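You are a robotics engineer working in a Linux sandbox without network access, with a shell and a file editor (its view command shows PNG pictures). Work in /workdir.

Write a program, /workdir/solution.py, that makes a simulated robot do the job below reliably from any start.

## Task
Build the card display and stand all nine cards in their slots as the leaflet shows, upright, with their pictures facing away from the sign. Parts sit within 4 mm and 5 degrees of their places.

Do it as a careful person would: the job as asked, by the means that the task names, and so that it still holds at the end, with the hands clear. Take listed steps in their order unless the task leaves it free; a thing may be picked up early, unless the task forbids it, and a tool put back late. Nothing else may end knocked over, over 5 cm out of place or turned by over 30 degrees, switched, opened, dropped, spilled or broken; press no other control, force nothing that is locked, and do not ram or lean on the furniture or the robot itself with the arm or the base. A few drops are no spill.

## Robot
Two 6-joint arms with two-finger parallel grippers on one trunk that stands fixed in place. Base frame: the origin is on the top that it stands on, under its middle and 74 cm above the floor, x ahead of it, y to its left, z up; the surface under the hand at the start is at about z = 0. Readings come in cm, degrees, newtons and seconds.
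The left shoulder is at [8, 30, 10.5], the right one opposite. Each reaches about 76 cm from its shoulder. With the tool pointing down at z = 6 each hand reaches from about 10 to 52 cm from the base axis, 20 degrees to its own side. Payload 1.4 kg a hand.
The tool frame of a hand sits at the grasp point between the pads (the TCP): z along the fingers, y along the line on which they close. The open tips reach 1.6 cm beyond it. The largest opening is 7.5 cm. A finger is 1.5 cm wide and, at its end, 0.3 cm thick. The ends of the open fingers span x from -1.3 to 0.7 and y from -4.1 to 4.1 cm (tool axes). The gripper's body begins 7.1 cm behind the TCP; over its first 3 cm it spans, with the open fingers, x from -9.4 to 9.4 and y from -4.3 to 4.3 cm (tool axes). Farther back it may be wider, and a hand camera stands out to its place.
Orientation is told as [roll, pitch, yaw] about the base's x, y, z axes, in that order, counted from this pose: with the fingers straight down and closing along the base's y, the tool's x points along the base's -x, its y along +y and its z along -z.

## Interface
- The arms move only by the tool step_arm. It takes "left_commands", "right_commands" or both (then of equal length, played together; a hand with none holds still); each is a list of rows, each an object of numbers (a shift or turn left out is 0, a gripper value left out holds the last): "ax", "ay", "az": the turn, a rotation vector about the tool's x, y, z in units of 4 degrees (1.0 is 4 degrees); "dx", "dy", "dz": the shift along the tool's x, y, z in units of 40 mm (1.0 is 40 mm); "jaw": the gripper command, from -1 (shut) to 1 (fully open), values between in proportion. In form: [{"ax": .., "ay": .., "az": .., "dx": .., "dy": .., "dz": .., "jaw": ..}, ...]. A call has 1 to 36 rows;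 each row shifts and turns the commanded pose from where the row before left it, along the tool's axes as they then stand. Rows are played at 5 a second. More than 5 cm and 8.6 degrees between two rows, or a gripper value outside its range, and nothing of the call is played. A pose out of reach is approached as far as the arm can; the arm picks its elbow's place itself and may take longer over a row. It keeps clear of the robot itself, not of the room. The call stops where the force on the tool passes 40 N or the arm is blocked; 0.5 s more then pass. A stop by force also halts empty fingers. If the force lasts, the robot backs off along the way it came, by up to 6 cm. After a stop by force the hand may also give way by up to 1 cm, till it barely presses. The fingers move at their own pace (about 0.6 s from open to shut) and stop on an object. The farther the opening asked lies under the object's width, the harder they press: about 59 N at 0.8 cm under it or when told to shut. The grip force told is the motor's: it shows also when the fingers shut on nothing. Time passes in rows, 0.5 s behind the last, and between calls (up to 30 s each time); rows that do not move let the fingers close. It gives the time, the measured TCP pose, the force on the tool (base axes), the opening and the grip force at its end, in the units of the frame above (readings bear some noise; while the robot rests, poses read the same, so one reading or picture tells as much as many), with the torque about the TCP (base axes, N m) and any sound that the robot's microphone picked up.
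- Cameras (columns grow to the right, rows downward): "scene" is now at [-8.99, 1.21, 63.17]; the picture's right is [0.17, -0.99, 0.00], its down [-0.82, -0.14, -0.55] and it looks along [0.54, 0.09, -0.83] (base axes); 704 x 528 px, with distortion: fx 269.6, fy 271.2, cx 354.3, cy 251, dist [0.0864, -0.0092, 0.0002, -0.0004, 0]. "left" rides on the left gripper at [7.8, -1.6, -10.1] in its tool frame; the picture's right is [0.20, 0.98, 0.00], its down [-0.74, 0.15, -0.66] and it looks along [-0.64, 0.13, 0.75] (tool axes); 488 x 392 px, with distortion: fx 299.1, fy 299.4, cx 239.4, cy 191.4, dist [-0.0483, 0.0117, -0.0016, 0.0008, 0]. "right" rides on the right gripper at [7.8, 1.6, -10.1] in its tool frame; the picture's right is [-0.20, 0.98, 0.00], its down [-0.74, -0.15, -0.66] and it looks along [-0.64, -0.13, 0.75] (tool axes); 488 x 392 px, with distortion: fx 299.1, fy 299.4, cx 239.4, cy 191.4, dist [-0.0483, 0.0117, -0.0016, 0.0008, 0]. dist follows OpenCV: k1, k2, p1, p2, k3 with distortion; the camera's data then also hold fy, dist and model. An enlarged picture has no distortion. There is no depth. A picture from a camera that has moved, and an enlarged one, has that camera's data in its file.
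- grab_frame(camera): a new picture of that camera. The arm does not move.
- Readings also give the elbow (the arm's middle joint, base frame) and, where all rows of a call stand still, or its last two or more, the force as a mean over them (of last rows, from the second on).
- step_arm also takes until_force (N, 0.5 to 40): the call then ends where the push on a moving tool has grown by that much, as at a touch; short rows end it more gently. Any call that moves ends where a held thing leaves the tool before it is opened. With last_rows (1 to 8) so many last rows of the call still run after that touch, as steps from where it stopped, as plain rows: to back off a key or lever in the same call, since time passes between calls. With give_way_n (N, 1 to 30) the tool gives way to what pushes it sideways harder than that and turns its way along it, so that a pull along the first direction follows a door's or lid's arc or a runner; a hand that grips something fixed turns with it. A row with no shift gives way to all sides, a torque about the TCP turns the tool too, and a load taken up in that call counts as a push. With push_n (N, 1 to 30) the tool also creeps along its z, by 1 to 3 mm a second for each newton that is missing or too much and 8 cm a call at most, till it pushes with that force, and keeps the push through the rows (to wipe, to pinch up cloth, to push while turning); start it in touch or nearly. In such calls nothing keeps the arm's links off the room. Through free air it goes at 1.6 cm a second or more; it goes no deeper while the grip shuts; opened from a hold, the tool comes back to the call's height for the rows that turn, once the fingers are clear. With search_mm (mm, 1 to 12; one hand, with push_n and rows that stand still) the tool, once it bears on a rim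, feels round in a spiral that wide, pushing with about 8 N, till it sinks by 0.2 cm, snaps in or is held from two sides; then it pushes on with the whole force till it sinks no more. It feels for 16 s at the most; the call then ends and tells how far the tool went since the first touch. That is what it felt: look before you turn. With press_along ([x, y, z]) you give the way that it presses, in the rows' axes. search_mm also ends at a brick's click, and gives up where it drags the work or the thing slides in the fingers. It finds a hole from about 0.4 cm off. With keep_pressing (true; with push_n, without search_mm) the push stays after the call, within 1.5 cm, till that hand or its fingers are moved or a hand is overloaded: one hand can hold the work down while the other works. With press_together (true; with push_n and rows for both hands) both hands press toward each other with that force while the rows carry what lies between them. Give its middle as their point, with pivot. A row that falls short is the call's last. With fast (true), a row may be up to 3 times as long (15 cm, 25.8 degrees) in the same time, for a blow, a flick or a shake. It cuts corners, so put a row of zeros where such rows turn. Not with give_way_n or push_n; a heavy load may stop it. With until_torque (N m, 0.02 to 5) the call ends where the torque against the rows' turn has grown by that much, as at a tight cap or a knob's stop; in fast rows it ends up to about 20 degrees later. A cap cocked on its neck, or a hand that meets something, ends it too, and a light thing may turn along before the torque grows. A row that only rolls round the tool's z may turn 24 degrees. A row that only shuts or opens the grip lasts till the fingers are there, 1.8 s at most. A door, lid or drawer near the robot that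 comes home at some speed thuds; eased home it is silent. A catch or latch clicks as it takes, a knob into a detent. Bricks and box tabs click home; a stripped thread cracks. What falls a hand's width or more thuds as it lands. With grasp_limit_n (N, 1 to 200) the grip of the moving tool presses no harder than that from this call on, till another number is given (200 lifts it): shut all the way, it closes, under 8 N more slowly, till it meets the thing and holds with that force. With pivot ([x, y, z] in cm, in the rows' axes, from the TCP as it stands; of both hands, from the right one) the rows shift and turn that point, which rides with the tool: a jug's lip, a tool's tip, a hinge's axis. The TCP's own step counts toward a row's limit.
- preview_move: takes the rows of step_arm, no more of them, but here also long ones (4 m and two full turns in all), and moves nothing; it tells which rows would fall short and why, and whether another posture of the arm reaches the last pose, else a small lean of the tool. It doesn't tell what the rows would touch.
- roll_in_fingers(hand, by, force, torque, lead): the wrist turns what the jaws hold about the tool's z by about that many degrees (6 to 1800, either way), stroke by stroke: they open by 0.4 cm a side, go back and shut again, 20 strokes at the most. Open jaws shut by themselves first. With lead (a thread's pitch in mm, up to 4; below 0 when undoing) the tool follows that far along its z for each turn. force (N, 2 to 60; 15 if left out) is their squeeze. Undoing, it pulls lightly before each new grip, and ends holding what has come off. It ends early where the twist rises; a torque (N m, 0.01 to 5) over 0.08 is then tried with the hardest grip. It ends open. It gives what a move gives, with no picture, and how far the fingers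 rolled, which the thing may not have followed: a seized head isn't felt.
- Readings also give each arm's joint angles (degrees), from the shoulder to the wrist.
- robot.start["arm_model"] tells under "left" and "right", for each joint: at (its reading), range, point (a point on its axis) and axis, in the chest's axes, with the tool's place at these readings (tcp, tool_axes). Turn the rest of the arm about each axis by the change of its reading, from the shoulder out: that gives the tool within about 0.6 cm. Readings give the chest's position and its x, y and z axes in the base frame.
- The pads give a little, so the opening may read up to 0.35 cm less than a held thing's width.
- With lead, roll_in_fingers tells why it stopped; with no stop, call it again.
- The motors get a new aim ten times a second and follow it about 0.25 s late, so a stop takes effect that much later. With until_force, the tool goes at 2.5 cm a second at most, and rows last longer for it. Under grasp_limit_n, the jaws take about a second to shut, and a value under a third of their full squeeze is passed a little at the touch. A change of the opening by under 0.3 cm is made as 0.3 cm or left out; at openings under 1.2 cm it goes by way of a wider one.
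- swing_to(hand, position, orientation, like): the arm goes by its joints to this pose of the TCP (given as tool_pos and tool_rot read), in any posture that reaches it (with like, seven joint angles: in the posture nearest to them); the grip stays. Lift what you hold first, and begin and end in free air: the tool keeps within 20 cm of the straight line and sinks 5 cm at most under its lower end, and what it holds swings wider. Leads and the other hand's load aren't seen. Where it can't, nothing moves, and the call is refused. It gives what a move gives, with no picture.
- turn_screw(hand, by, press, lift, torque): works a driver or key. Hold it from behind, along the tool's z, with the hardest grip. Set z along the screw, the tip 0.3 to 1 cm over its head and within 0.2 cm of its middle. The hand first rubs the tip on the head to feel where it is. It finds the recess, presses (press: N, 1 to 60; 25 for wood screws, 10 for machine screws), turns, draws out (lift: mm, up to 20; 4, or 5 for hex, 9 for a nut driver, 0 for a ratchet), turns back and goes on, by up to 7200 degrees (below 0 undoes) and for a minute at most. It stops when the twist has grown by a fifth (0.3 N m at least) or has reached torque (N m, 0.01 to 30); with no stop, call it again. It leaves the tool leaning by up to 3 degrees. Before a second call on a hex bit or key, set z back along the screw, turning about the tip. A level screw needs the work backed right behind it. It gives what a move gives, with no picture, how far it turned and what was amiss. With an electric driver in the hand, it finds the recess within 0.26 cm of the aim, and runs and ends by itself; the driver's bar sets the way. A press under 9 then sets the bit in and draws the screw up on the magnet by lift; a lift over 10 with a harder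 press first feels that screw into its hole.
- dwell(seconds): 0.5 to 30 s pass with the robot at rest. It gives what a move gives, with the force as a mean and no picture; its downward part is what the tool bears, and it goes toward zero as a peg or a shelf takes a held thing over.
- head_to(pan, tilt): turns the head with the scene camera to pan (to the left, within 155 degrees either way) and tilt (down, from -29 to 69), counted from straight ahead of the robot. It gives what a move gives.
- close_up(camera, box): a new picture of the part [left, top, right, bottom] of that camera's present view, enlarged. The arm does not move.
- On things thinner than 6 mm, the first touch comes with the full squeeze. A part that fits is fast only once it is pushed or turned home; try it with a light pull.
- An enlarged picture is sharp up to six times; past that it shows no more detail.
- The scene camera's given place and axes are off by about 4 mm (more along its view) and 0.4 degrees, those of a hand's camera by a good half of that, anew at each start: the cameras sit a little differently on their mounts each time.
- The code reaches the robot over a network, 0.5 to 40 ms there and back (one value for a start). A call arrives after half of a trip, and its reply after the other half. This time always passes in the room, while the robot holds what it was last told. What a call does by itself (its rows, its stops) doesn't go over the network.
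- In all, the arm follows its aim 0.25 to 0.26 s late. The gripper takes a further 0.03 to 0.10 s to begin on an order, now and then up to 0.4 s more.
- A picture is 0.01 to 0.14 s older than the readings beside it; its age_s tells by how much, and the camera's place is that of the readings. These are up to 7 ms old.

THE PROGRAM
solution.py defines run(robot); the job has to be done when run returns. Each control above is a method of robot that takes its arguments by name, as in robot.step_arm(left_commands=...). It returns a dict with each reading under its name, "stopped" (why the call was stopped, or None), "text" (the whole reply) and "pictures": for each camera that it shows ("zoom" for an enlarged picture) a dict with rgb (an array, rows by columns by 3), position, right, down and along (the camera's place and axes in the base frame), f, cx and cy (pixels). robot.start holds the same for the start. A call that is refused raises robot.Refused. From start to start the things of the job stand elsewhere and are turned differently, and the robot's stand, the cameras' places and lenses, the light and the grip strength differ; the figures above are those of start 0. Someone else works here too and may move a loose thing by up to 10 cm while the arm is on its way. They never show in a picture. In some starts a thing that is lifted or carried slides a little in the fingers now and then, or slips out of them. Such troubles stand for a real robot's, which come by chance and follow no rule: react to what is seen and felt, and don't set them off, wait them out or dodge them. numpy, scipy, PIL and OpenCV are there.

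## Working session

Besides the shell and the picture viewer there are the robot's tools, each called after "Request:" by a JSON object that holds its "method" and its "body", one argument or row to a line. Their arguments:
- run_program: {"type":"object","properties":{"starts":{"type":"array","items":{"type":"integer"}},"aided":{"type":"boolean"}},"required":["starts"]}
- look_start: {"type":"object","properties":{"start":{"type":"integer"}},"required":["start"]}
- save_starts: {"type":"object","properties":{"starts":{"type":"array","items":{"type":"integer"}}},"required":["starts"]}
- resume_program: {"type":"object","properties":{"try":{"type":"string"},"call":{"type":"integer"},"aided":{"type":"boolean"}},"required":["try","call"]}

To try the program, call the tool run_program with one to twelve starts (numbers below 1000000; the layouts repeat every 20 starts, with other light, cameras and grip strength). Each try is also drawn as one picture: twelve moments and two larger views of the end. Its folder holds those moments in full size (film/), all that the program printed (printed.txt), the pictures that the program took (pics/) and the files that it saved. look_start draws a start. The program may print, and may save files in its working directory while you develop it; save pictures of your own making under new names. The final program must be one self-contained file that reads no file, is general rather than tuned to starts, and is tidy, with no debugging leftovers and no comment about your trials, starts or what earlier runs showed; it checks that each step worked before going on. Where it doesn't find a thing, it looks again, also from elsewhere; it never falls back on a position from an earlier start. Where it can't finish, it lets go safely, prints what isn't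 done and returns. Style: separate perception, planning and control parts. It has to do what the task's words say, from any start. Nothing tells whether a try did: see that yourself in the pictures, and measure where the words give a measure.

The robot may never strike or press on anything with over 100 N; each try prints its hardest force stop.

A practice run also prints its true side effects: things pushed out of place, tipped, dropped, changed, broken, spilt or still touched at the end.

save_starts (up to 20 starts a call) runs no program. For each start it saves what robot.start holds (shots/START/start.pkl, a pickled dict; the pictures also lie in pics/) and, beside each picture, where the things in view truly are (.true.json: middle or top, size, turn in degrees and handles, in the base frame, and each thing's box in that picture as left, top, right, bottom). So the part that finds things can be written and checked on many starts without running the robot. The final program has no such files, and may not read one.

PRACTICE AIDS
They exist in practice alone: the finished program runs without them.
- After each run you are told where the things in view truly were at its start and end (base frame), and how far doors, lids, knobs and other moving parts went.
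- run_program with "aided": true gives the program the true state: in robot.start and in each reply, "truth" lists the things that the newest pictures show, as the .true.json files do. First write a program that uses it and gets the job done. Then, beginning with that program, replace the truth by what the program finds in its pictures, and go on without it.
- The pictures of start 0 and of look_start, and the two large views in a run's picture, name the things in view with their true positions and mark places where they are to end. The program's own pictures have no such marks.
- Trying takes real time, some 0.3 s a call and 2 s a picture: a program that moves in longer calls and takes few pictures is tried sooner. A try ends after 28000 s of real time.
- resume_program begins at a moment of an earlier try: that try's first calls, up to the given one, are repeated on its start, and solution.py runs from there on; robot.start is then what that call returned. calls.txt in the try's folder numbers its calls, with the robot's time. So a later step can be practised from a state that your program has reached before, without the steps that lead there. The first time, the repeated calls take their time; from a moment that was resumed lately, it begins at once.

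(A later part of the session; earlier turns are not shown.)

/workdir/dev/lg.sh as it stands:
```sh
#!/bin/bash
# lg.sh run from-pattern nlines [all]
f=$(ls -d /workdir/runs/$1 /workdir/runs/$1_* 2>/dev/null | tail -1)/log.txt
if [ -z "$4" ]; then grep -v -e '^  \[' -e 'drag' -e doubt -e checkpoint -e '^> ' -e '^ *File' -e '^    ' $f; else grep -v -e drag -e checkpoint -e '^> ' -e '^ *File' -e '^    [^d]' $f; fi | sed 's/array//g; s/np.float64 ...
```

Request:
{"method": "run_program", "body": {
  "starts": [40,43,44,45,46,48,49,50]
}}

```text
start 40: the program ran to its end; ended at 2037 s after 1125 calls; force stops 0; side effects: none; picture: runs/045_start40/film.png
truly, at the start (base frame, cm): display base middle [45.8, -7.0, 2.5], turned -123.0 degrees; stepped side middle [22.7, 22.2, 6.2], turned 135.0 degrees; sign post middle [10.5, 9.3, 10.5], turned 135.0 degrees; stepped side middle [19.9, 25.1, 6.2], turned 135.0 degrees; sign post middle [10.7, 15.6, 10.5], turned 135.0 degrees; display sign middle [61.2, -25.2, 2.8], turned -127.0 degrees; card shelf middle [76.5, -36.7, 1.3], turned -127.0 degrees; red tree card middle [24.9, 15.1, 5.0], turned 135.0 degrees; blue star card middle [29.3, 7.0, 5.0], turned 135.0 degrees; yellow bauble card middle [17.3, 7.4, 5.0], turned 135.0 degrees; card shelf middle [71.3, -32.8, 1.3], turned -127.0 degrees; green heart card middle [36.9, 14.7, 5.0], turned 135.0 degrees; pink snowman card middle [28.8, 18.9, 5.0], turned 135.0 degrees; purple wreath card middle [33.1, 10.8, 5.0], turned 135.0 degrees; card shelf middle [66.0, -28.8, 1.3], turned -127.0 degrees; orange gift card middle [25.5, 3.2, 5.0], turned 135.0 degrees
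truly, at the end (base frame, cm): display base middle [41.2, -15.4, 2.5], turned 51.0 degrees; stepped side middle [35.1, -25.9, 6.3], turned 51.0 degrees; sign post middle [40.6, -4.0, 12.2], turned 48.0 degrees; stepped side middle [50.1, -7.1, 6.3], turned 51.0 degrees; sign post middle [30.0, -17.3, 12.2], turned 21.0 degrees; display sign middle [35.4, -10.6, 21.9], turned 51.0 degrees; card shelf middle [39.1, -13.6, 10.8], turned -129.0 degrees; red tree card middle [41.5, -25.2, 8.7], turned 51.0 degrees; blue star card middle [45.8, -19.2, 8.7], turned 51.0 degrees; yellow bauble card middle [50.6, -13.6, 8.7], turned 51.0 degrees; card shelf middle [42.7, -16.4, 7.8], turned -128.0 degrees; green heart card middle [38.2, -22.1, 11.7], turned 52.0 degrees; pink snowman card middle [42.7, -16.4, 11.7], turned 52.0 degrees; purple wreath card middle [47.2, -10.7, 11.7], turned 52.0 degrees; card shelf middle [46.0, -19.3, 4.8], turned -129.0 degrees; orange gift card middle [34.6, -19.3, 14.7], turned 51.0 degrees
undone 0 []

start 43: the program ran to its end; ended at 2012 s after 1104 calls; force stops 0; side effects: none; picture: runs/045_start43/film.png
truly, at the start (base frame, cm): display base middle [43.7, -9.5, 2.5], turned 136.0 degrees; stepped side middle [22.2, 22.7, 6.2], turned 141.0 degrees; sign post middle [11.3, 8.7, 10.5], turned 141.0 degrees; stepped side middle [19.1, 25.3, 6.2], turned 141.0 degrees; sign post middle [10.9, 14.9, 10.5], turned 141.0 degrees; display sign middle [59.2, -23.2, 2.8], turned -131.0 degrees; card shelf middle [73.7, -35.9, 1.3], turned -131.0 degrees; red tree card middle [25.1, 15.9, 5.0], turned 141.0 degrees; blue star card middle [30.2, 8.2, 5.0], turned 141.0 degrees; yellow bauble card middle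 [18.3, 7.5, 5.0], turned 141.0 degrees; card shelf middle [68.7, -31.6, 1.3], turned -131.0 degrees; green heart card middle [37.1, 16.6, 5.0], turned 141.0 degrees; pink snowman card middle [28.5, 20.1, 5.0], turned 141.0 degrees; purple wreath card middle [33.7, 12.4, 5.0], turned 141.0 degrees; card shelf middle [63.7, -27.2, 1.3], turned -131.0 degrees; orange gift card middle [26.8, 4.0, 5.0], turned 141.0 degrees
truly, at the end (base frame, cm): display base middle [40.4, -16.2, 2.5], turned 53.0 degrees; stepped side middle [34.4, -26.7, 6.3], turned 53.0 degrees; sign post middle [39.5, -4.8, 12.2], turned 36.0 degrees; stepped side middle [49.1, -7.7, 6.3], turned 53.0 degrees; sign post middle [29.2, -18.3, 12.2], turned 23.0 degrees; display sign middle [34.3, -11.6, 21.9], turned 53.0 degrees; card shelf middle [38.2, -14.5, 10.8], turned -128.0 degrees; red tree card middle [41.0, -25.7, 8.7], turned 52.0 degrees; blue star card middle [45.4, -19.9, 8.7], turned 52.0 degrees; yellow bauble card middle [49.8, -14.2, 8.7], turned 53.0 degrees; card shelf middle [41.8, -17.2, 7.8], turned -128.0 degrees; green heart card middle [37.4, -22.9, 11.7], turned 52.0 degrees; pink snowman card middle [41.9, -17.1, 11.7], turned 52.0 degrees; purple wreath card middle [46.2, -11.5, 11.7], turned 52.0 degrees; card shelf middle [45.4, -20.0, 4.8], turned -128.0 degrees; orange gift card middle [33.8, -20.2, 14.7], turned 52.0 degrees
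'>',name,'t=%.0f'%time.process_time()); r=f(self,*a,**k); b=self.bench
                                                  ~^^^^^^^^^^^^^
  File "solution.py", line 2825, in fill
    raise Trouble(f"there is no way to bring the {place.name}")
<run_path>.Trouble: there is no way to bring the teal card

undone 1 ['teal card']

start 44: the program ran to its end; ended at 543 s after 292 calls; force stops 0; side effects: none; picture: runs/045_start44/film.png
truly, at the start (base frame, cm): display base middle [45.9, -8.6, 2.5], turned 25.0 degrees; stepped side middle [22.6, 22.3, 6.2], turned 135.0 degrees; sign post middle [10.3, 9.4, 10.5], turned 135.0 degrees; stepped side middle [19.7, 25.1, 6.2], turned 135.0 degrees; sign post middle [10.5, 15.6, 10.5], turned 135.0 degrees; display sign middle [60.7, -23.0, 2.8], turned -138.0 degrees; card shelf middle [73.5, -37.3, 1.3], turned -138.0 degrees; red tree card middle [24.7, 15.1, 5.0], turned 135.0 degrees; blue star card middle [29.1, 7.0, 5.0], turned 135.0 degrees; yellow bauble card middle [17.1, 7.5, 5.0], turned 135.0 degrees; card shelf middle [69.1, -32.3, 1.3], turned -138.0 degrees; green heart card middle [36.7, 14.6, 5.0], turned 135.0 degrees; pink snowman card middle [28.6, 18.9, 5.0], turned 135.0 degrees; purple wreath card middle [32.9, 10.8, 5.0], turned 135.0 degrees; card shelf middle [64.7, -27.4, 1.3], turned -138.0 degrees; orange gift card middle [25.2, 3.2, 5.0], turned 135.0 degrees
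truly, at the end (base frame, cm): display base middle [41.2, -16.2, 2.5], turned 50.0 degrees; stepped side middle [34.9, -26.6, 6.3], turned 50.0 degrees; sign post middle [10.2, 9.4, 10.5], turned 135.0 degrees; stepped side middle [50.2, -8.0, 6.3], turned 50.0 degrees; sign post middle [10.5, 15.6, 10.5], turned 135.0 degrees; display sign middle [60.7, -23.0, 2.8], turned -138.0 degrees; card shelf middle [73.5, -37.3, 1.3], turned -138.0 degrees; red tree card middle [24.7, 15.1, 5.0], turned 135.0 degrees; blue star card middle [29.1, 7.0, 5.0], turned 135.0 degrees; yellow bauble card middle [17.1, 7.5, 5.0], turned 135.0 degrees; card shelf middle [69.1, -32.3, 1.3], turned -138.0 degrees; green heart card middle [36.7, 14.6, 5.0], turned 135.0 degrees; pink snowman card middle [28.6, 19.0, 5.0], turned 135.0 degrees; purple wreath card middle [32.9, 10.8, 5.0], turned 135.0 degrees; card shelf middle [21.4, -10.3, 0.8], turned -154.0 degrees; orange gift card middle [25.2, 3.2, 5.0], turned 135.0 degrees
 in fill
    self.hands.put_in(leg.arm, place)
    ~~~~~~~~~~~~~~~~~^^^^^^^^^^^^^^^^
  File "solution.py", line 2588, in put_in
    self.inspect(arm)
    ~~~~~~~~~~~~^^^^^
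  File "solution.py", line 2531, in inspect
    raise Astray(arm.held())
<run_path>.Astray: the shelf is not where it should be

undone 15 ['front shelf']

start 45: the program ran to its end; ended at 2024 s after 1128 calls; force stops 0; side effects: none; picture: runs/045_start45/film.png
truly, at the start (base frame, cm): display base middle [43.1, -9.2, 2.5], turned 136.0 degrees; stepped side middle [22.6, 22.3, 6.2], turned 135.0 degrees; sign post middle [10.3, 9.4, 10.5], turned 135.0 degrees; stepped side middle [19.7, 25.1, 6.2], turned 135.0 degrees; sign post middle [10.5, 15.6, 10.5], turned 135.0 degrees; display sign middle [59.7, -22.3, 2.8], turned -138.0 degrees; card shelf middle [72.5, -36.6, 1.3], turned -138.0 degrees; red tree card middle [24.7, 15.1, 5.0], turned 135.0 degrees; blue star card middle [29.1, 7.0, 5.0], turned 135.0 degrees; yellow bauble card middle [17.1, 7.5, 5.0], turned 135.0 degrees; card shelf middle [68.1, -31.7, 1.3], turned -138.0 degrees; green heart card middle [36.7, 14.6, 5.0], turned 135.0 degrees; pink snowman card middle [28.6, 18.9, 5.0], turned 135.0 degrees; purple wreath card middle [32.9, 10.8, 5.0], turned 135.0 degrees; card shelf middle [63.7, -26.7, 1.3], turned -138.0 degrees; orange gift card middle [25.2, 3.2, 5.0], turned 135.0 degrees
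truly, at the end (base frame, cm): display base middle [41.1, -16.1, 2.5], turned 51.0 degrees; stepped side middle [50.0, -7.9, 6.3], turned 51.0 degrees; sign post middle [40.5, -4.8, 12.2], turned 33.0 degrees; stepped side middle [34.9, -26.6, 6.3], turned 51.0 degrees; sign post middle [29.8, -18.0, 12.2], turned -28.0 degrees; display sign middle [35.1, -11.4, 21.9], turned 51.0 degrees; card shelf middle [38.9, -14.3, 10.8], turned -129.0 degrees; red tree card middle [41.5, -25.6, 8.7], turned 51.0 degrees; blue star card middle [46.1, -19.9, 8.7], turned 52.0 degrees; yellow bauble card middle [50.6, -14.4, 8.7], turned 51.0 degrees; card shelf middle [42.5, -17.2, 7.8], turned -129.0 degrees; green heart card middle [38.0, -22.8, 11.7], turned 51.0 degrees; pink snowman card middle [42.6, -17.2, 11.7], turned 51.0 degrees; purple wreath card middle [47.2, -11.5, 11.7], turned 51.0 degrees; card shelf middle [46.0, -20.0, 4.8], turned -129.0 degrees; orange gift card middle [34.4, -19.9, 14.7], turned 51.0 degrees
undone 0 []

start 46: the program ran to its end; ended at 2069 s after 1079 calls; force stops 0; side effects: none; picture: runs/045_start46/film.png
truly, at the start (base frame, cm): display base middle [46.1, -7.5, 2.5], turned 125.0 degrees; stepped side middle [22.6, 22.3, 6.2], turned 135.0 degrees; sign post middle [10.3, 9.4, 10.5], turned 135.0 degrees; stepped side middle [19.7, 25.1, 6.2], turned 135.0 degrees; sign post middle [10.5, 15.6, 10.5], turned 135.0 degrees; display sign middle [62.5, -23.4, 2.8], turned -142.0 degrees; card shelf middle [74.4, -38.5, 1.3], turned -142.0 degrees; red tree card middle [24.7, 15.1, 5.0], turned 135.0 degrees; blue star card middle [29.1, 7.0, 5.0], turned 135.0 degrees; yellow bauble card middle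 [17.1, 7.5, 5.0], turned 135.0 degrees; card shelf middle [70.3, -33.3, 1.3], turned -142.0 degrees; green heart card middle [36.7, 14.6, 5.0], turned 135.0 degrees; pink snowman card middle [28.6, 18.9, 5.0], turned 135.0 degrees; purple wreath card middle [32.9, 10.8, 5.0], turned 135.0 degrees; card shelf middle [66.2, -28.1, 1.3], turned -142.0 degrees; orange gift card middle [25.2, 3.2, 5.0], turned 135.0 degrees
truly, at the end (base frame, cm): display base middle [40.7, -16.1, 2.5], turned 53.0 degrees; stepped side middle [34.9, -26.8, 6.3], turned 53.0 degrees; sign post middle [39.7, -4.8, 12.2], turned 37.0 degrees; stepped side middle [49.3, -7.6, 6.3], turned 53.0 degrees; sign post middle [29.5, -18.4, 12.2], turned 81.0 degrees; display sign middle [34.6, -11.5, 21.9], turned 53.0 degrees; card shelf middle [38.5, -14.4, 10.8], turned -127.0 degrees; red tree card middle [41.3, -25.6, 8.7], turned 53.0 degrees; blue star card middle [45.6, -19.9, 8.7], turned 54.0 degrees; yellow bauble card middle [50.0, -14.1, 8.7], turned 53.0 degrees; card shelf middle [42.1, -17.1, 7.8], turned -127.0 degrees; green heart card middle [37.9, -22.9, 11.7], turned 53.0 degrees; pink snowman card middle [42.2, -17.1, 11.7], turned 53.0 degrees; purple wreath card middle [46.5, -11.3, 11.7], turned 54.0 degrees; card shelf middle [45.7, -19.8, 4.8], turned -127.0 degrees; orange gift card middle [34.2, -20.3, 14.7], turned 53.0 degrees
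'>',name,'t=%.0f'%time.process_time()); r=f(self,*a,**k); b=self.bench
                                                  ~^^^^^^^^^^^^^
  File "solution.py", line 2825, in fill
    raise Trouble(f"there is no way to bring the {place.name}")
<run_path>.Trouble: there is no way to bring the teal card

undone 1 ['teal card']

start 48: the program ran to its end; ended at 444 s after 238 calls; force stops 0; side effects: none; picture: runs/045_start48/film.png
truly, at the start (base frame, cm): display base middle [43.1, -10.7, 2.5], turned 129.0 degrees; stepped side middle [22.6, 22.3, 6.2], turned 135.0 degrees; sign post middle [10.3, 9.4, 10.5], turned 135.0 degrees; stepped side middle [19.7, 25.1, 6.2], turned 135.0 degrees; sign post middle [10.5, 15.6, 10.5], turned 135.0 degrees; display sign middle [58.7, -24.0, 2.8], turned -135.0 degrees; card shelf middle [72.3, -37.5, 1.3], turned -135.0 degrees; red tree card middle [24.7, 15.1, 5.0], turned 135.0 degrees; blue star card middle [29.1, 7.0, 5.0], turned 135.0 degrees; yellow bauble card middle [17.1, 7.5, 5.0], turned 135.0 degrees; card shelf middle [67.7, -32.9, 1.3], turned -135.0 degrees; green heart card middle [36.7, 14.6, 5.0], turned 135.0 degrees; pink snowman card middle [28.6, 18.9, 5.0], turned 135.0 degrees; purple wreath card middle [32.9, 10.8, 5.0], turned 135.0 degrees; card shelf middle [63.0, -28.2, 1.3], turned -135.0 degrees; orange gift card middle [25.2, 3.2, 5.0], turned 135.0 degrees
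truly, at the end (base frame, cm): display base middle [38.9, -11.0, 2.5], turned 63.0 degrees; stepped side middle [21.6, 24.3, 6.2], turned 140.0 degrees; sign post middle [10.5, 10.4, 10.5], turned 140.0 degrees; stepped side middle [18.5, 26.9, 6.2], turned 140.0 degrees; sign post middle [10.3, 16.6, 10.5], turned 140.0 degrees; display sign middle [58.7, -24.0, 2.8], turned -135.0 degrees; card shelf middle [72.3, -37.5, 1.3], turned -135.0 degrees; red tree card middle [24.5, 17.4, 5.0], turned 140.0 degrees; blue star card middle [29.5, 9.7, 5.0], turned 140.0 degrees; yellow bauble card middle [17.5, 9.1, 5.0], turned 140.0 degrees; card shelf middle [67.7, -32.9, 1.3], turned -135.0 degrees; green heart card middle [36.4, 18.0, 5.0], turned 140.0 degrees; pink snowman card middle [27.9, 21.6, 5.0], turned 140.0 degrees; purple wreath card middle [32.9, 13.9, 5.0], turned 140.0 degrees; card shelf middle [63.0, -28.2, 1.3], turned -135.0 degrees; orange gift card middle [26.0, 5.6, 5.0], turned 140.0 degrees
^^^^^^^^^^^^^^^^^^
  File "solution.py", line 2504, in grasp
    tool = self.approach(arm, part, inverse(part.pose()) @ tool, way_out, finger_opening(leg.width), GRIP_LEEWAY)
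  File "solution.py", line 2471, in approach
    raise Astray(watched)
<run_path>.Astray: the side is not where it should be

undone 17 ['left side']

start 49: the program ran to its end; ended at 1858 s after 985 calls; force stops 0; side effects: none; picture: runs/045_start49/film.png
truly, at the start (base frame, cm): display base middle [46.9, -6.6, 2.5], turned 58.0 degrees; stepped side middle [23.1, 22.0, 6.2], turned 138.0 degrees; sign post middle [11.5, 8.5, 10.5], turned 138.0 degrees; stepped side middle [20.2, 24.7, 6.2], turned 138.0 degrees; sign post middle [11.5, 14.7, 10.5], turned 138.0 degrees; display sign middle [62.1, -22.3, 2.8], turned -143.0 degrees; card shelf middle [73.7, -37.6, 1.3], turned -143.0 degrees; red tree card middle [25.7, 14.9, 5.0], turned 138.0 degrees; blue star card middle [30.4, 7.0, 5.0], turned 138.0 degrees; yellow bauble card middle [18.4, 6.9, 5.0], turned 138.0 degrees; card shelf middle [69.7, -32.3, 1.3], turned -143.0 degrees; green heart card middle [37.6, 15.1, 5.0], turned 138.0 degrees; pink snowman card middle [29.3, 19.0, 5.0], turned 138.0 degrees; purple wreath card middle [34.0, 11.1, 5.0], turned 138.0 degrees; card shelf middle [65.7, -27.1, 1.3], turned -143.0 degrees; orange gift card middle [26.8, 3.0, 5.0], turned 138.0 degrees
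truly, at the end (base frame, cm): display base middle [40.6, -15.7, 2.5], turned 52.0 degrees; stepped side middle [49.3, -7.3, 6.3], turned 52.0 degrees; sign post middle [39.8, -4.4, 12.2], turned 35.0 degrees; stepped side middle [34.7, -26.3, 6.3], turned 52.0 degrees; sign post middle [29.4, -17.8, 12.2], turned 21.0 degrees; display sign middle [34.6, -11.1, 21.9], turned 52.0 degrees; card shelf middle [38.4, -14.0, 10.8], turned -128.0 degrees; red tree card middle [41.1, -25.3, 8.7], turned 52.0 degrees; yellow bauble card middle [50.0, -13.7, 8.7], turned 52.0 degrees; card shelf middle [42.0, -16.8, 7.8], turned -128.0 degrees; green heart card middle [37.4, -22.3, 11.7], turned 52.0 degrees; pink snowman card middle [42.1, -16.8, 11.7], turned 52.0 degrees; purple wreath card middle [46.6, -11.0, 11.7], turned 52.0 degrees; card shelf middle [45.6, -19.5, 4.8], turned -128.0 degrees; orange gift card middle [34.1, -19.7, 14.7], turned 53.0 degrees; teal snowflake card middle [38.5, -13.9, 14.7], turned 52.0 degrees
undone 0 []

start 50: the program ran to its end; ended at 1990 s after 1106 calls; force stops 0; side effects: none; picture: runs/045_start50/film.png
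truly, at the start (base frame, cm): display base middle [42.6, -9.6, 2.5], turned 130.0 degrees; stepped side middle [22.6, 22.3, 6.2], turned 135.0 degrees; sign post middle [10.3, 9.4, 10.5], turned 135.0 degrees; stepped side middle [19.7, 25.1, 6.2], turned 135.0 degrees; display sign middle [61.5, -22.4, 2.8], turned -142.0 degrees; card shelf middle [73.4, -37.5, 1.3], turned -142.0 degrees; red tree card middle [24.7, 15.1, 5.0], turned 135.0 degrees; blue star card middle [29.1, 7.0, 5.0], turned 135.0 degrees; yellow bauble card middle [17.1, 7.5, 5.0], turned 135.0 degrees; card shelf middle [69.3, -32.3, 1.3], turned -142.0 degrees; green heart card middle [36.7, 14.6, 5.0], turned 135.0 degrees; pink snowman card middle [28.6, 18.9, 5.0], turned 135.0 degrees; purple wreath card middle [32.9, 10.8, 5.0], turned 135.0 degrees; card shelf middle [65.2, -27.1, 1.3], turned -142.0 degrees; orange gift card middle [25.2, 3.2, 5.0], turned 135.0 degrees; teal snowflake card middle [20.9, 11.3, 5.0], turned 135.0 degrees
truly, at the end (base frame, cm): display base middle [40.7, -15.4, 2.5], turned 54.0 degrees; stepped side middle [49.2, -6.7, 6.3], turned 54.0 degrees; sign post middle [39.6, -4.0, 12.2], turned 38.0 degrees; stepped side middle [35.0, -26.1, 6.3], turned 54.0 degrees; sign post middle [29.6, -17.7, 12.2], turned -3.0 degrees; display sign middle [34.6, -10.9, 21.9], turned 54.0 degrees; card shelf middle [38.5, -13.7, 10.8], turned -126.0 degrees; red tree card middle [41.6, -24.8, 8.7], turned 54.0 degrees; blue star card middle [45.8, -19.1, 8.7], turned 53.0 degrees; yellow bauble card middle [50.2, -13.1, 8.7], turned 54.0 degrees; card shelf middle [42.2, -16.4, 7.8], turned -126.0 degrees; green heart card middle [37.7, -22.1, 11.6],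 turned 54.0 degrees; pink snowman card middle [42.2, -16.4, 11.7], turned 54.0 degrees; purple wreath card middle [46.5, -10.5, 11.7], turned 54.0 degrees; card shelf middle [45.8, -19.0, 4.8], turned -126.0 degrees; orange gift card middle [34.4, -19.6, 14.7], turned 54.0 degrees
>',name,'t=%.0f'%time.process_time()); r=f(self,*a,**k); b=self.bench
                                                  ~^^^^^^^^^^^^^
  File "solution.py", line 2825, in fill
    raise Trouble(f"there is no way to bring the {place.name}")
<run_path>.Trouble: there is no way to bring the black card

undone 1 ['black card']
```

```bash
cd /workdir; for s in 43 46 50; do echo == $s; grep -n -e TROUBLE -e 'plan \(teal\|black\|orange\)' -e reseat -e straighten -e rake runs/045_start$s/log.txt | sed 's/array//g; s/  */ /g' | cut -c1-170 | tail -22; done
```

```text
== 43
210:rake 612 gap 0.60 slack 15.0 behind 0.75 swing 22 [-0.49 0.46 -0.74]
215: raked [ 68.63 -31.65 -131.43] [ 66.49 -27.77 -142.55] [ 67.28 -29.93 -152.43]
251:rake 393 gap 0.60 slack 11.7 behind 1.05 swing 31 [-0.29 0.7 -0.65]
256: raked [ 73.51 -36.03 -131.46] [ 71.43 -33.21 -155.43] [ 71.79 -33.44 -161.46]
794:plan black card -2.25 [('right', ([0. , 0. , 8.3]), ([ 0.41, 0. , -0.91]))]
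824:plan teal card -2.08 [('right', ([1.2, 0. , 8.3]), ([ 0.5 , 0. , -0.87]))]
855:plan orange card -2.45 [('right', ([-1.2, 0. , 8.3]), ([ 0.5 , 0. , -0.87]))]
903:straighten red card ('right', ([0. , 0. , 8.3]), ([ 0.31, 0. , -0.95]))
933:straighten pink card ('right', ([0. , 0. , 8.3]), ([ 0.41, 0. , -0.91]))
959:straighten teal card None
961:reseat teal card None
964:plan teal card -inf []
965:TROUBLE Trouble there is no way to bring the teal card
967:plan teal card -inf []
968:TROUBLE Trouble there is no way to bring the teal card
970:plan teal card -inf []
971:TROUBLE Trouble there is no way to bring the teal card
973:plan teal card -inf []
974:TROUBLE Trouble there is no way to bring the teal card
976:plan teal card -inf []
977:TROUBLE Trouble there is no way to bring the teal card
979:plan teal card -inf []
== 46
252:rake 368 gap 0.60 slack 12.3 behind 0.90 swing 31 [-0.73 0.4 -0.55]
257: raked [ 74.46 -38.38 -141.51] [ 73.21 -34.97 -166.09] [ 73.22 -35.53 -171.51]
298:TROUBLE Astray the post is not where it should be
712:plan black card -2.44 [('right', ([-1.2, 0. , 8.3]), ([ 0.41, 0. , -0.91]))]
746:plan teal card -1.84 [('right', ([0. , 0. , 8.3]), ([ 0.5 , 0. , -0.87]))]
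783:plan orange card -1.70 [('right', ([-2.4, 0. , 7.3]), ([ 0.59, 0. , -0.81]))]
838:straighten red card ('right', ([0. , 0. , 8.3]), ([ 0.41, 0. , -0.91]))
849:straighten yellow card ('right', ([0. , 0. , 8.3]), ([ 0.5 , 0. , -0.87]))
890:straighten pink card ('right', ([0. , 0. , 8.3]), ([ 0.41, 0. , -0.91]))
917:straighten teal card None
919:reseat teal card None
922:plan teal card -inf []
923:TROUBLE Trouble there is no way to bring the teal card
925:plan teal card -inf []
926:TROUBLE Trouble there is no way to bring the teal card
928:plan teal card -inf []
929:TROUBLE Trouble there is no way to bring the teal card
931:plan teal card -inf []
932:TROUBLE Trouble there is no way to bring the teal card
934:plan teal card -inf []
935:TROUBLE Trouble there is no way to bring the teal card
937:plan teal card -inf []
== 50
293: raked [ 73.41 -37.49 -141.81] [ 71.98 -34.51 -165.1 ] [ 72.19 -34.63 -171.81]
706:plan black card -2.07 [('right', ([-1.2, 0. , 8.3]), ([ 0.41, 0. , -0.91]))]
741:plan teal card -1.76 [('right', ([1.2, 0. , 8.3]), ([ 0.41, 0. , -0.91]))]
771:plan orange card -1.78 [('right', ([-1.2, 0. , 7.3]), ([ 0.59, 0. , -0.81]))]
824:straighten yellow card ('right', ([0. , 0. , 8.3]), ([ 0.41, 0. , -0.91]))
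849:straighten green card ('right', ([0. , 0. , 8.3]), ([ 0.31, 0. , -0.95]))
858:straighten purple card ('right', ([0. , 0. , 8.3]), ([ 0.41, 0. , -0.91]))
878:straighten green card ('right', ([0. , 0. , 8.3]), ([ 0.31, 0. , -0.95]))
888:straighten pink card ('right', ([0. , 0. , 8.3]), ([ 0.41, 0. , -0.91]))
912:straighten black card None
914:reseat black card None
917:plan black card -inf []
918:TROUBLE Trouble there is no way to bring the black card
920:plan black card -inf []
921:TROUBLE Trouble there is no way to bring the black card
923:plan black card -inf []
924:TROUBLE Trouble there is no way to bring the black card
926:plan black card -inf []
927:TROUBLE Trouble there is no way to bring the black card
929:plan black card -inf []
930:TROUBLE Trouble there is no way to bring the black card
932:plan black card -inf []
```

```bash
cd /workdir; dev/lg.sh 045_start44 'plan front' 70 all | cut -c1-150; echo ======; dev/lg.sh 045_start48 'base at' 90 all | cut -c1-150
```

```text
plan front shelf -1.82 [('right', ([-3.5 , 0. , 2.25]), ([0.67, 0. , -0.74]))]
 [244] look right z1.0 base 44/0.86 shelf 119/0.75 shelf 185/0.65 shelf 136/0.79 sign 63/0.55
 doubt 0.38
 approach right shelf way 20 moved [0.01 -0.05 0.02] match 0.75
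 closed 3.5 of 3.6
 [252] look right z1.0 shelf 133/0.50X shelf 113/0.73 sign 71/0.59
 in hand shelf 0.0 [-0. -0. 0.] [0. 0. 0.]
 [253] look right z1.0 shelf 134/0.49X shelf 112/0.73 sign 71/0.59
 in hand shelf 0.0 [0. -0. 0.] [-0. -0. -0.]
TROUBLE Astray the shelf is not where it should be
 closed 3.5 of 3.6
plan front shelf -0.35 [('right', ([-3.59, 0. , 2.34]), ([0.67, 0. , -0.75]))]
 [258] look right z1.0 base 130/0.69 white tray 12/0.85 shelf 131/0.51X shelf 72/0.74 shelf 23/0.43X sign 68/0.57
 in hand shelf 0.0 [-0. -0. -0.] [-0. 0. -0.]
 [259] look right z1.0 base 130/0.65 white tray 12/0.83 shelf 130/0.52X shelf 73/0.72 shelf 24/0.39X sign 68/0.57
 in hand shelf 0.0 [-0. 0. -0.] [0. 0. 0.]
TROUBLE Astray the shelf is not where it should be
 closed 3.5 of 3.6
plan front shelf -0.35 [('right', ([-3.59, 0. , 2.34]), ([0.67, 0. , -0.75]))]
 [264] look right z1.0 base 124/0.74 white tray 15/0.87 shelf 150/0.45X shelf 69/0.70 shelf 17/0.30X sign 61/0.97
 in hand shelf 0.0 [0. 0. 0.] [0. -0. 0.]
 [265] look right z1.0 base 124/0.75 white tray 15/0.86 shelf 150/0.48X shelf 69/0.69 shelf 17/0.31X sign 61/0.97
 in hand shelf 0.0 [0. -0. 0.] [-0. -0. -0.]
TROUBLE Astray the shelf is not where it should be
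 closed 3.5 of 3.6
plan front shelf -0.35 [('right', ([-3.59, -0. , 2.34]), ([0.67, 0. , -0.75]))]
 [270] look right z1.0 base 124/0.74 white tray 13/0.92 shelf 150/0.46X shelf 70/0.69 shelf 18/0.31X sign 61/0.97
 in hand shelf 0.0 [-0. 0. 0.] [0. 0. 0.]
 [271] look right z1.0 base 124/0.72 white tray 13/0.92 shelf 146/0.43X shelf 70/0.69 shelf 18/0.33X sign 61/0.97
 in hand shelf 0.0 [0. -0. 0.] [-0. -0. -0.]
TROUBLE Astray the shelf is not where it should be
 closed 3.5 of 3.6
plan front shelf -0.35 [('right', ([-3.59, -0. , 2.34]), ([0.67, 0. , -0.75]))]
 [276] look right z1.0 base 124/0.67 white tray 14/0.91 shelf 149/0.44X shelf 69/0.70 shelf 18/0.31X sign 61/0.98
 in hand shelf 0.0 [0. -0. 0.] [-0. -0. -0.]
 [277] look right z1.0 base 124/0.67 white tray 14/0.94 shelf 150/0.47X shelf 69/0.69 shelf 19/0.35X sign 61/0.98
 in hand shelf 0.0 [0. 0. 0.] [0. -0. 0.]
TROUBLE Astray the shelf is not where it should be
 closed 3.5 of 3.6
plan front shelf -0.35 [('right', ([-3.59, -0. , 2.34]), ([0.67, 0. , -0.75]))]
 [282] look right z1.0 base 124/0.71 white tray 14/0.91 shelf 130/0.52X shelf 69/0.69 shelf 18/0.30X sign 61/0.97
 in hand shelf 0.0 [0. 0. 0.] [0. -0. 0.]
 [283] look right z1.0 base 124/0.70 white tray 14/0.92 shelf 149/0.49X shelf 69/0.69 shelf 18/0.35X sign 61/0.98
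 in hand shelf 0.0 [0. -0. 0.] [-0. -0. -0.]
Traceback (most recent call last):
<run_path>.Astray: the shelf is not where it should be

 sits left side 0.77 [0.03 0. 0. ] [0.16 0.18 -0.22]
 sits right side 0.93 [-0.02 0.03 0.01] [0.25 -0.33 -0.28]
cpu 45.51 undone ['front shelf', 'middle shelf', 'back shelf', 'left post', 'right post', 'sign', 'red card', 'blue card', 'yellow card', 'green card'
======
base at [44.26 -8.71 126.38] to [39.66 -10.5 62.36] 104.62
 [56] look right z1.0 base 89/0.24X green tray 434/0.80
TROUBLE Astray the base is not where it should be
 [60] look right z1.0 base 282/0.13X green tray 234/0.76
 [62] look right z1.0 base 271/0.16X white tray 100/0.15X green tray 59/0.77
 [64] look right z1.0 base 171/0.25X white tray 30/0.06X green tray 299/0.84
base at [46.68 -5.67 126.03] to [39.7 -10.62 62.14] 113.97
 [66] look left z1.0 base 90/0.64 white tray 245/0.24X
 doubt 1.05
 [67] look left z1.4 base 101/0.53X white tray 166/0.29X
 doubt 1.05
 approach left base way 20 moved [-0.01 0.02 0. ] match 0.0
 wall [0. 0.11 -0.26]
 closed 1.48 of 1.52
 [119] look right z1.0 base 285/0.49X
 [121] look right z1.0 base 201/0.78 green tray 137/0.54X
 [123] look left z1.0 base 108/0.37X white tray 659/0.71
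 [125] look right z1.0 base 36/0.97 green tray 432/0.83
base at [39.93 -7.49 63.54] to [39.61 -10.57 62.08] 3.58
 [127] look right z1.0 base 74/0.95 green tray 128/0.74
 doubt 0.77
 approach right base way 20 moved [-0.04 -0.01 -0. ] match 0.94
 wall [-0.12 0.09 -0.27]
 closed 1.48 of 1.52
 [181] look right z1.0 base 145/0.81 white tray 242/0.76
 [183] look right z1.0 base 50/1.00 green tray 481/0.74
base at [39.6 -10.45 62.03] to [39.65 -10.62 62.05] 0.03
plan right side -2.06 [('left', ([0. , -1. , 5.3]), ([0. , -0.41, -0.91]))]
plan right side -3.39 [('left', ([0. , -1. , 5.3]), ([-0. , 0.67, -0.74])), ('right', ([0. , 5.5, 8.3]), ([0. , -0.41, -0.91]))]
 [186] look left z1.0 white tray 380/0.15X
TROUBLE Astray the side is not where it should be
 [190] look left z1.0 white tray 611/0.11X
 [192] look left z1.0 white tray 452/0.11X
 [194] look right z1.0 base 18/0.61 white tray 455/0.63
 [196] look right z1.0 white tray 336/0.71
plan right side -2.06 [('left', ([0. , -1. , 5.3]), ([0. , -0.41, -0.91]))]
 [198] look left z1.0 white tray 379/0.15X
TROUBLE Astray the side is not where it should be
 [202] look left z1.0 base 12/0.03X white tray 536/0.14X
 [204] look left z1.0 base 114/0.74 white tray 725/0.18X shelf 12/0.39X shelf 20/0.61 shelf 15/0.37X sign 17/0.26X
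 [206] look right z1.0 white tray 297/0.60
plan right side -2.13 [('left', ([0. , -1. , 5.3]), ([0. , -0.41, -0.91]))]
 [210] look left z1.0 white tray 382/0.13X
TROUBLE Astray the side is not where it should be
 [214] look left z1.0 white tray 556/0.86
plan right side -2.40 [('right', ([0. , 5.5, 8.3]), ([0. , -0.59, -0.81]))]
 [219] look right z1.0 white tray 448/0.17X
TROUBLE Astray the side is not where it should be
 [223] look right z1.0 base 22/0.09X white tray 508/0.14X
 [225] look left z1.0 white tray 422/0.84
plan right side -2.37 [('right', ([0. , 5.5, 8.3]), ([0. , -0.59, -0.81]))]
 [229] look right z1.0 white tray 364/0.72
 doubt 0.48
 approach right side way 9 moved [-1.6 -1.53 1.14] match 0.74
TROUBLE Trouble the side has moved
plan right side -2.08 [('left', ([0. , -1. , 5.3]), ([0. , -0.41, -0.91]))]
 [236] look left z1.0 white tray 383/0.11X
Traceback (most recent call last):
<run_path>.Astray: the side is not where it should be

cpu 40.43 undone ['left side', 'right side', 'front shelf', 'middle shelf', 'back shelf', 'left post', 'right post', 'sign', 'red card', 'blue card', 
```

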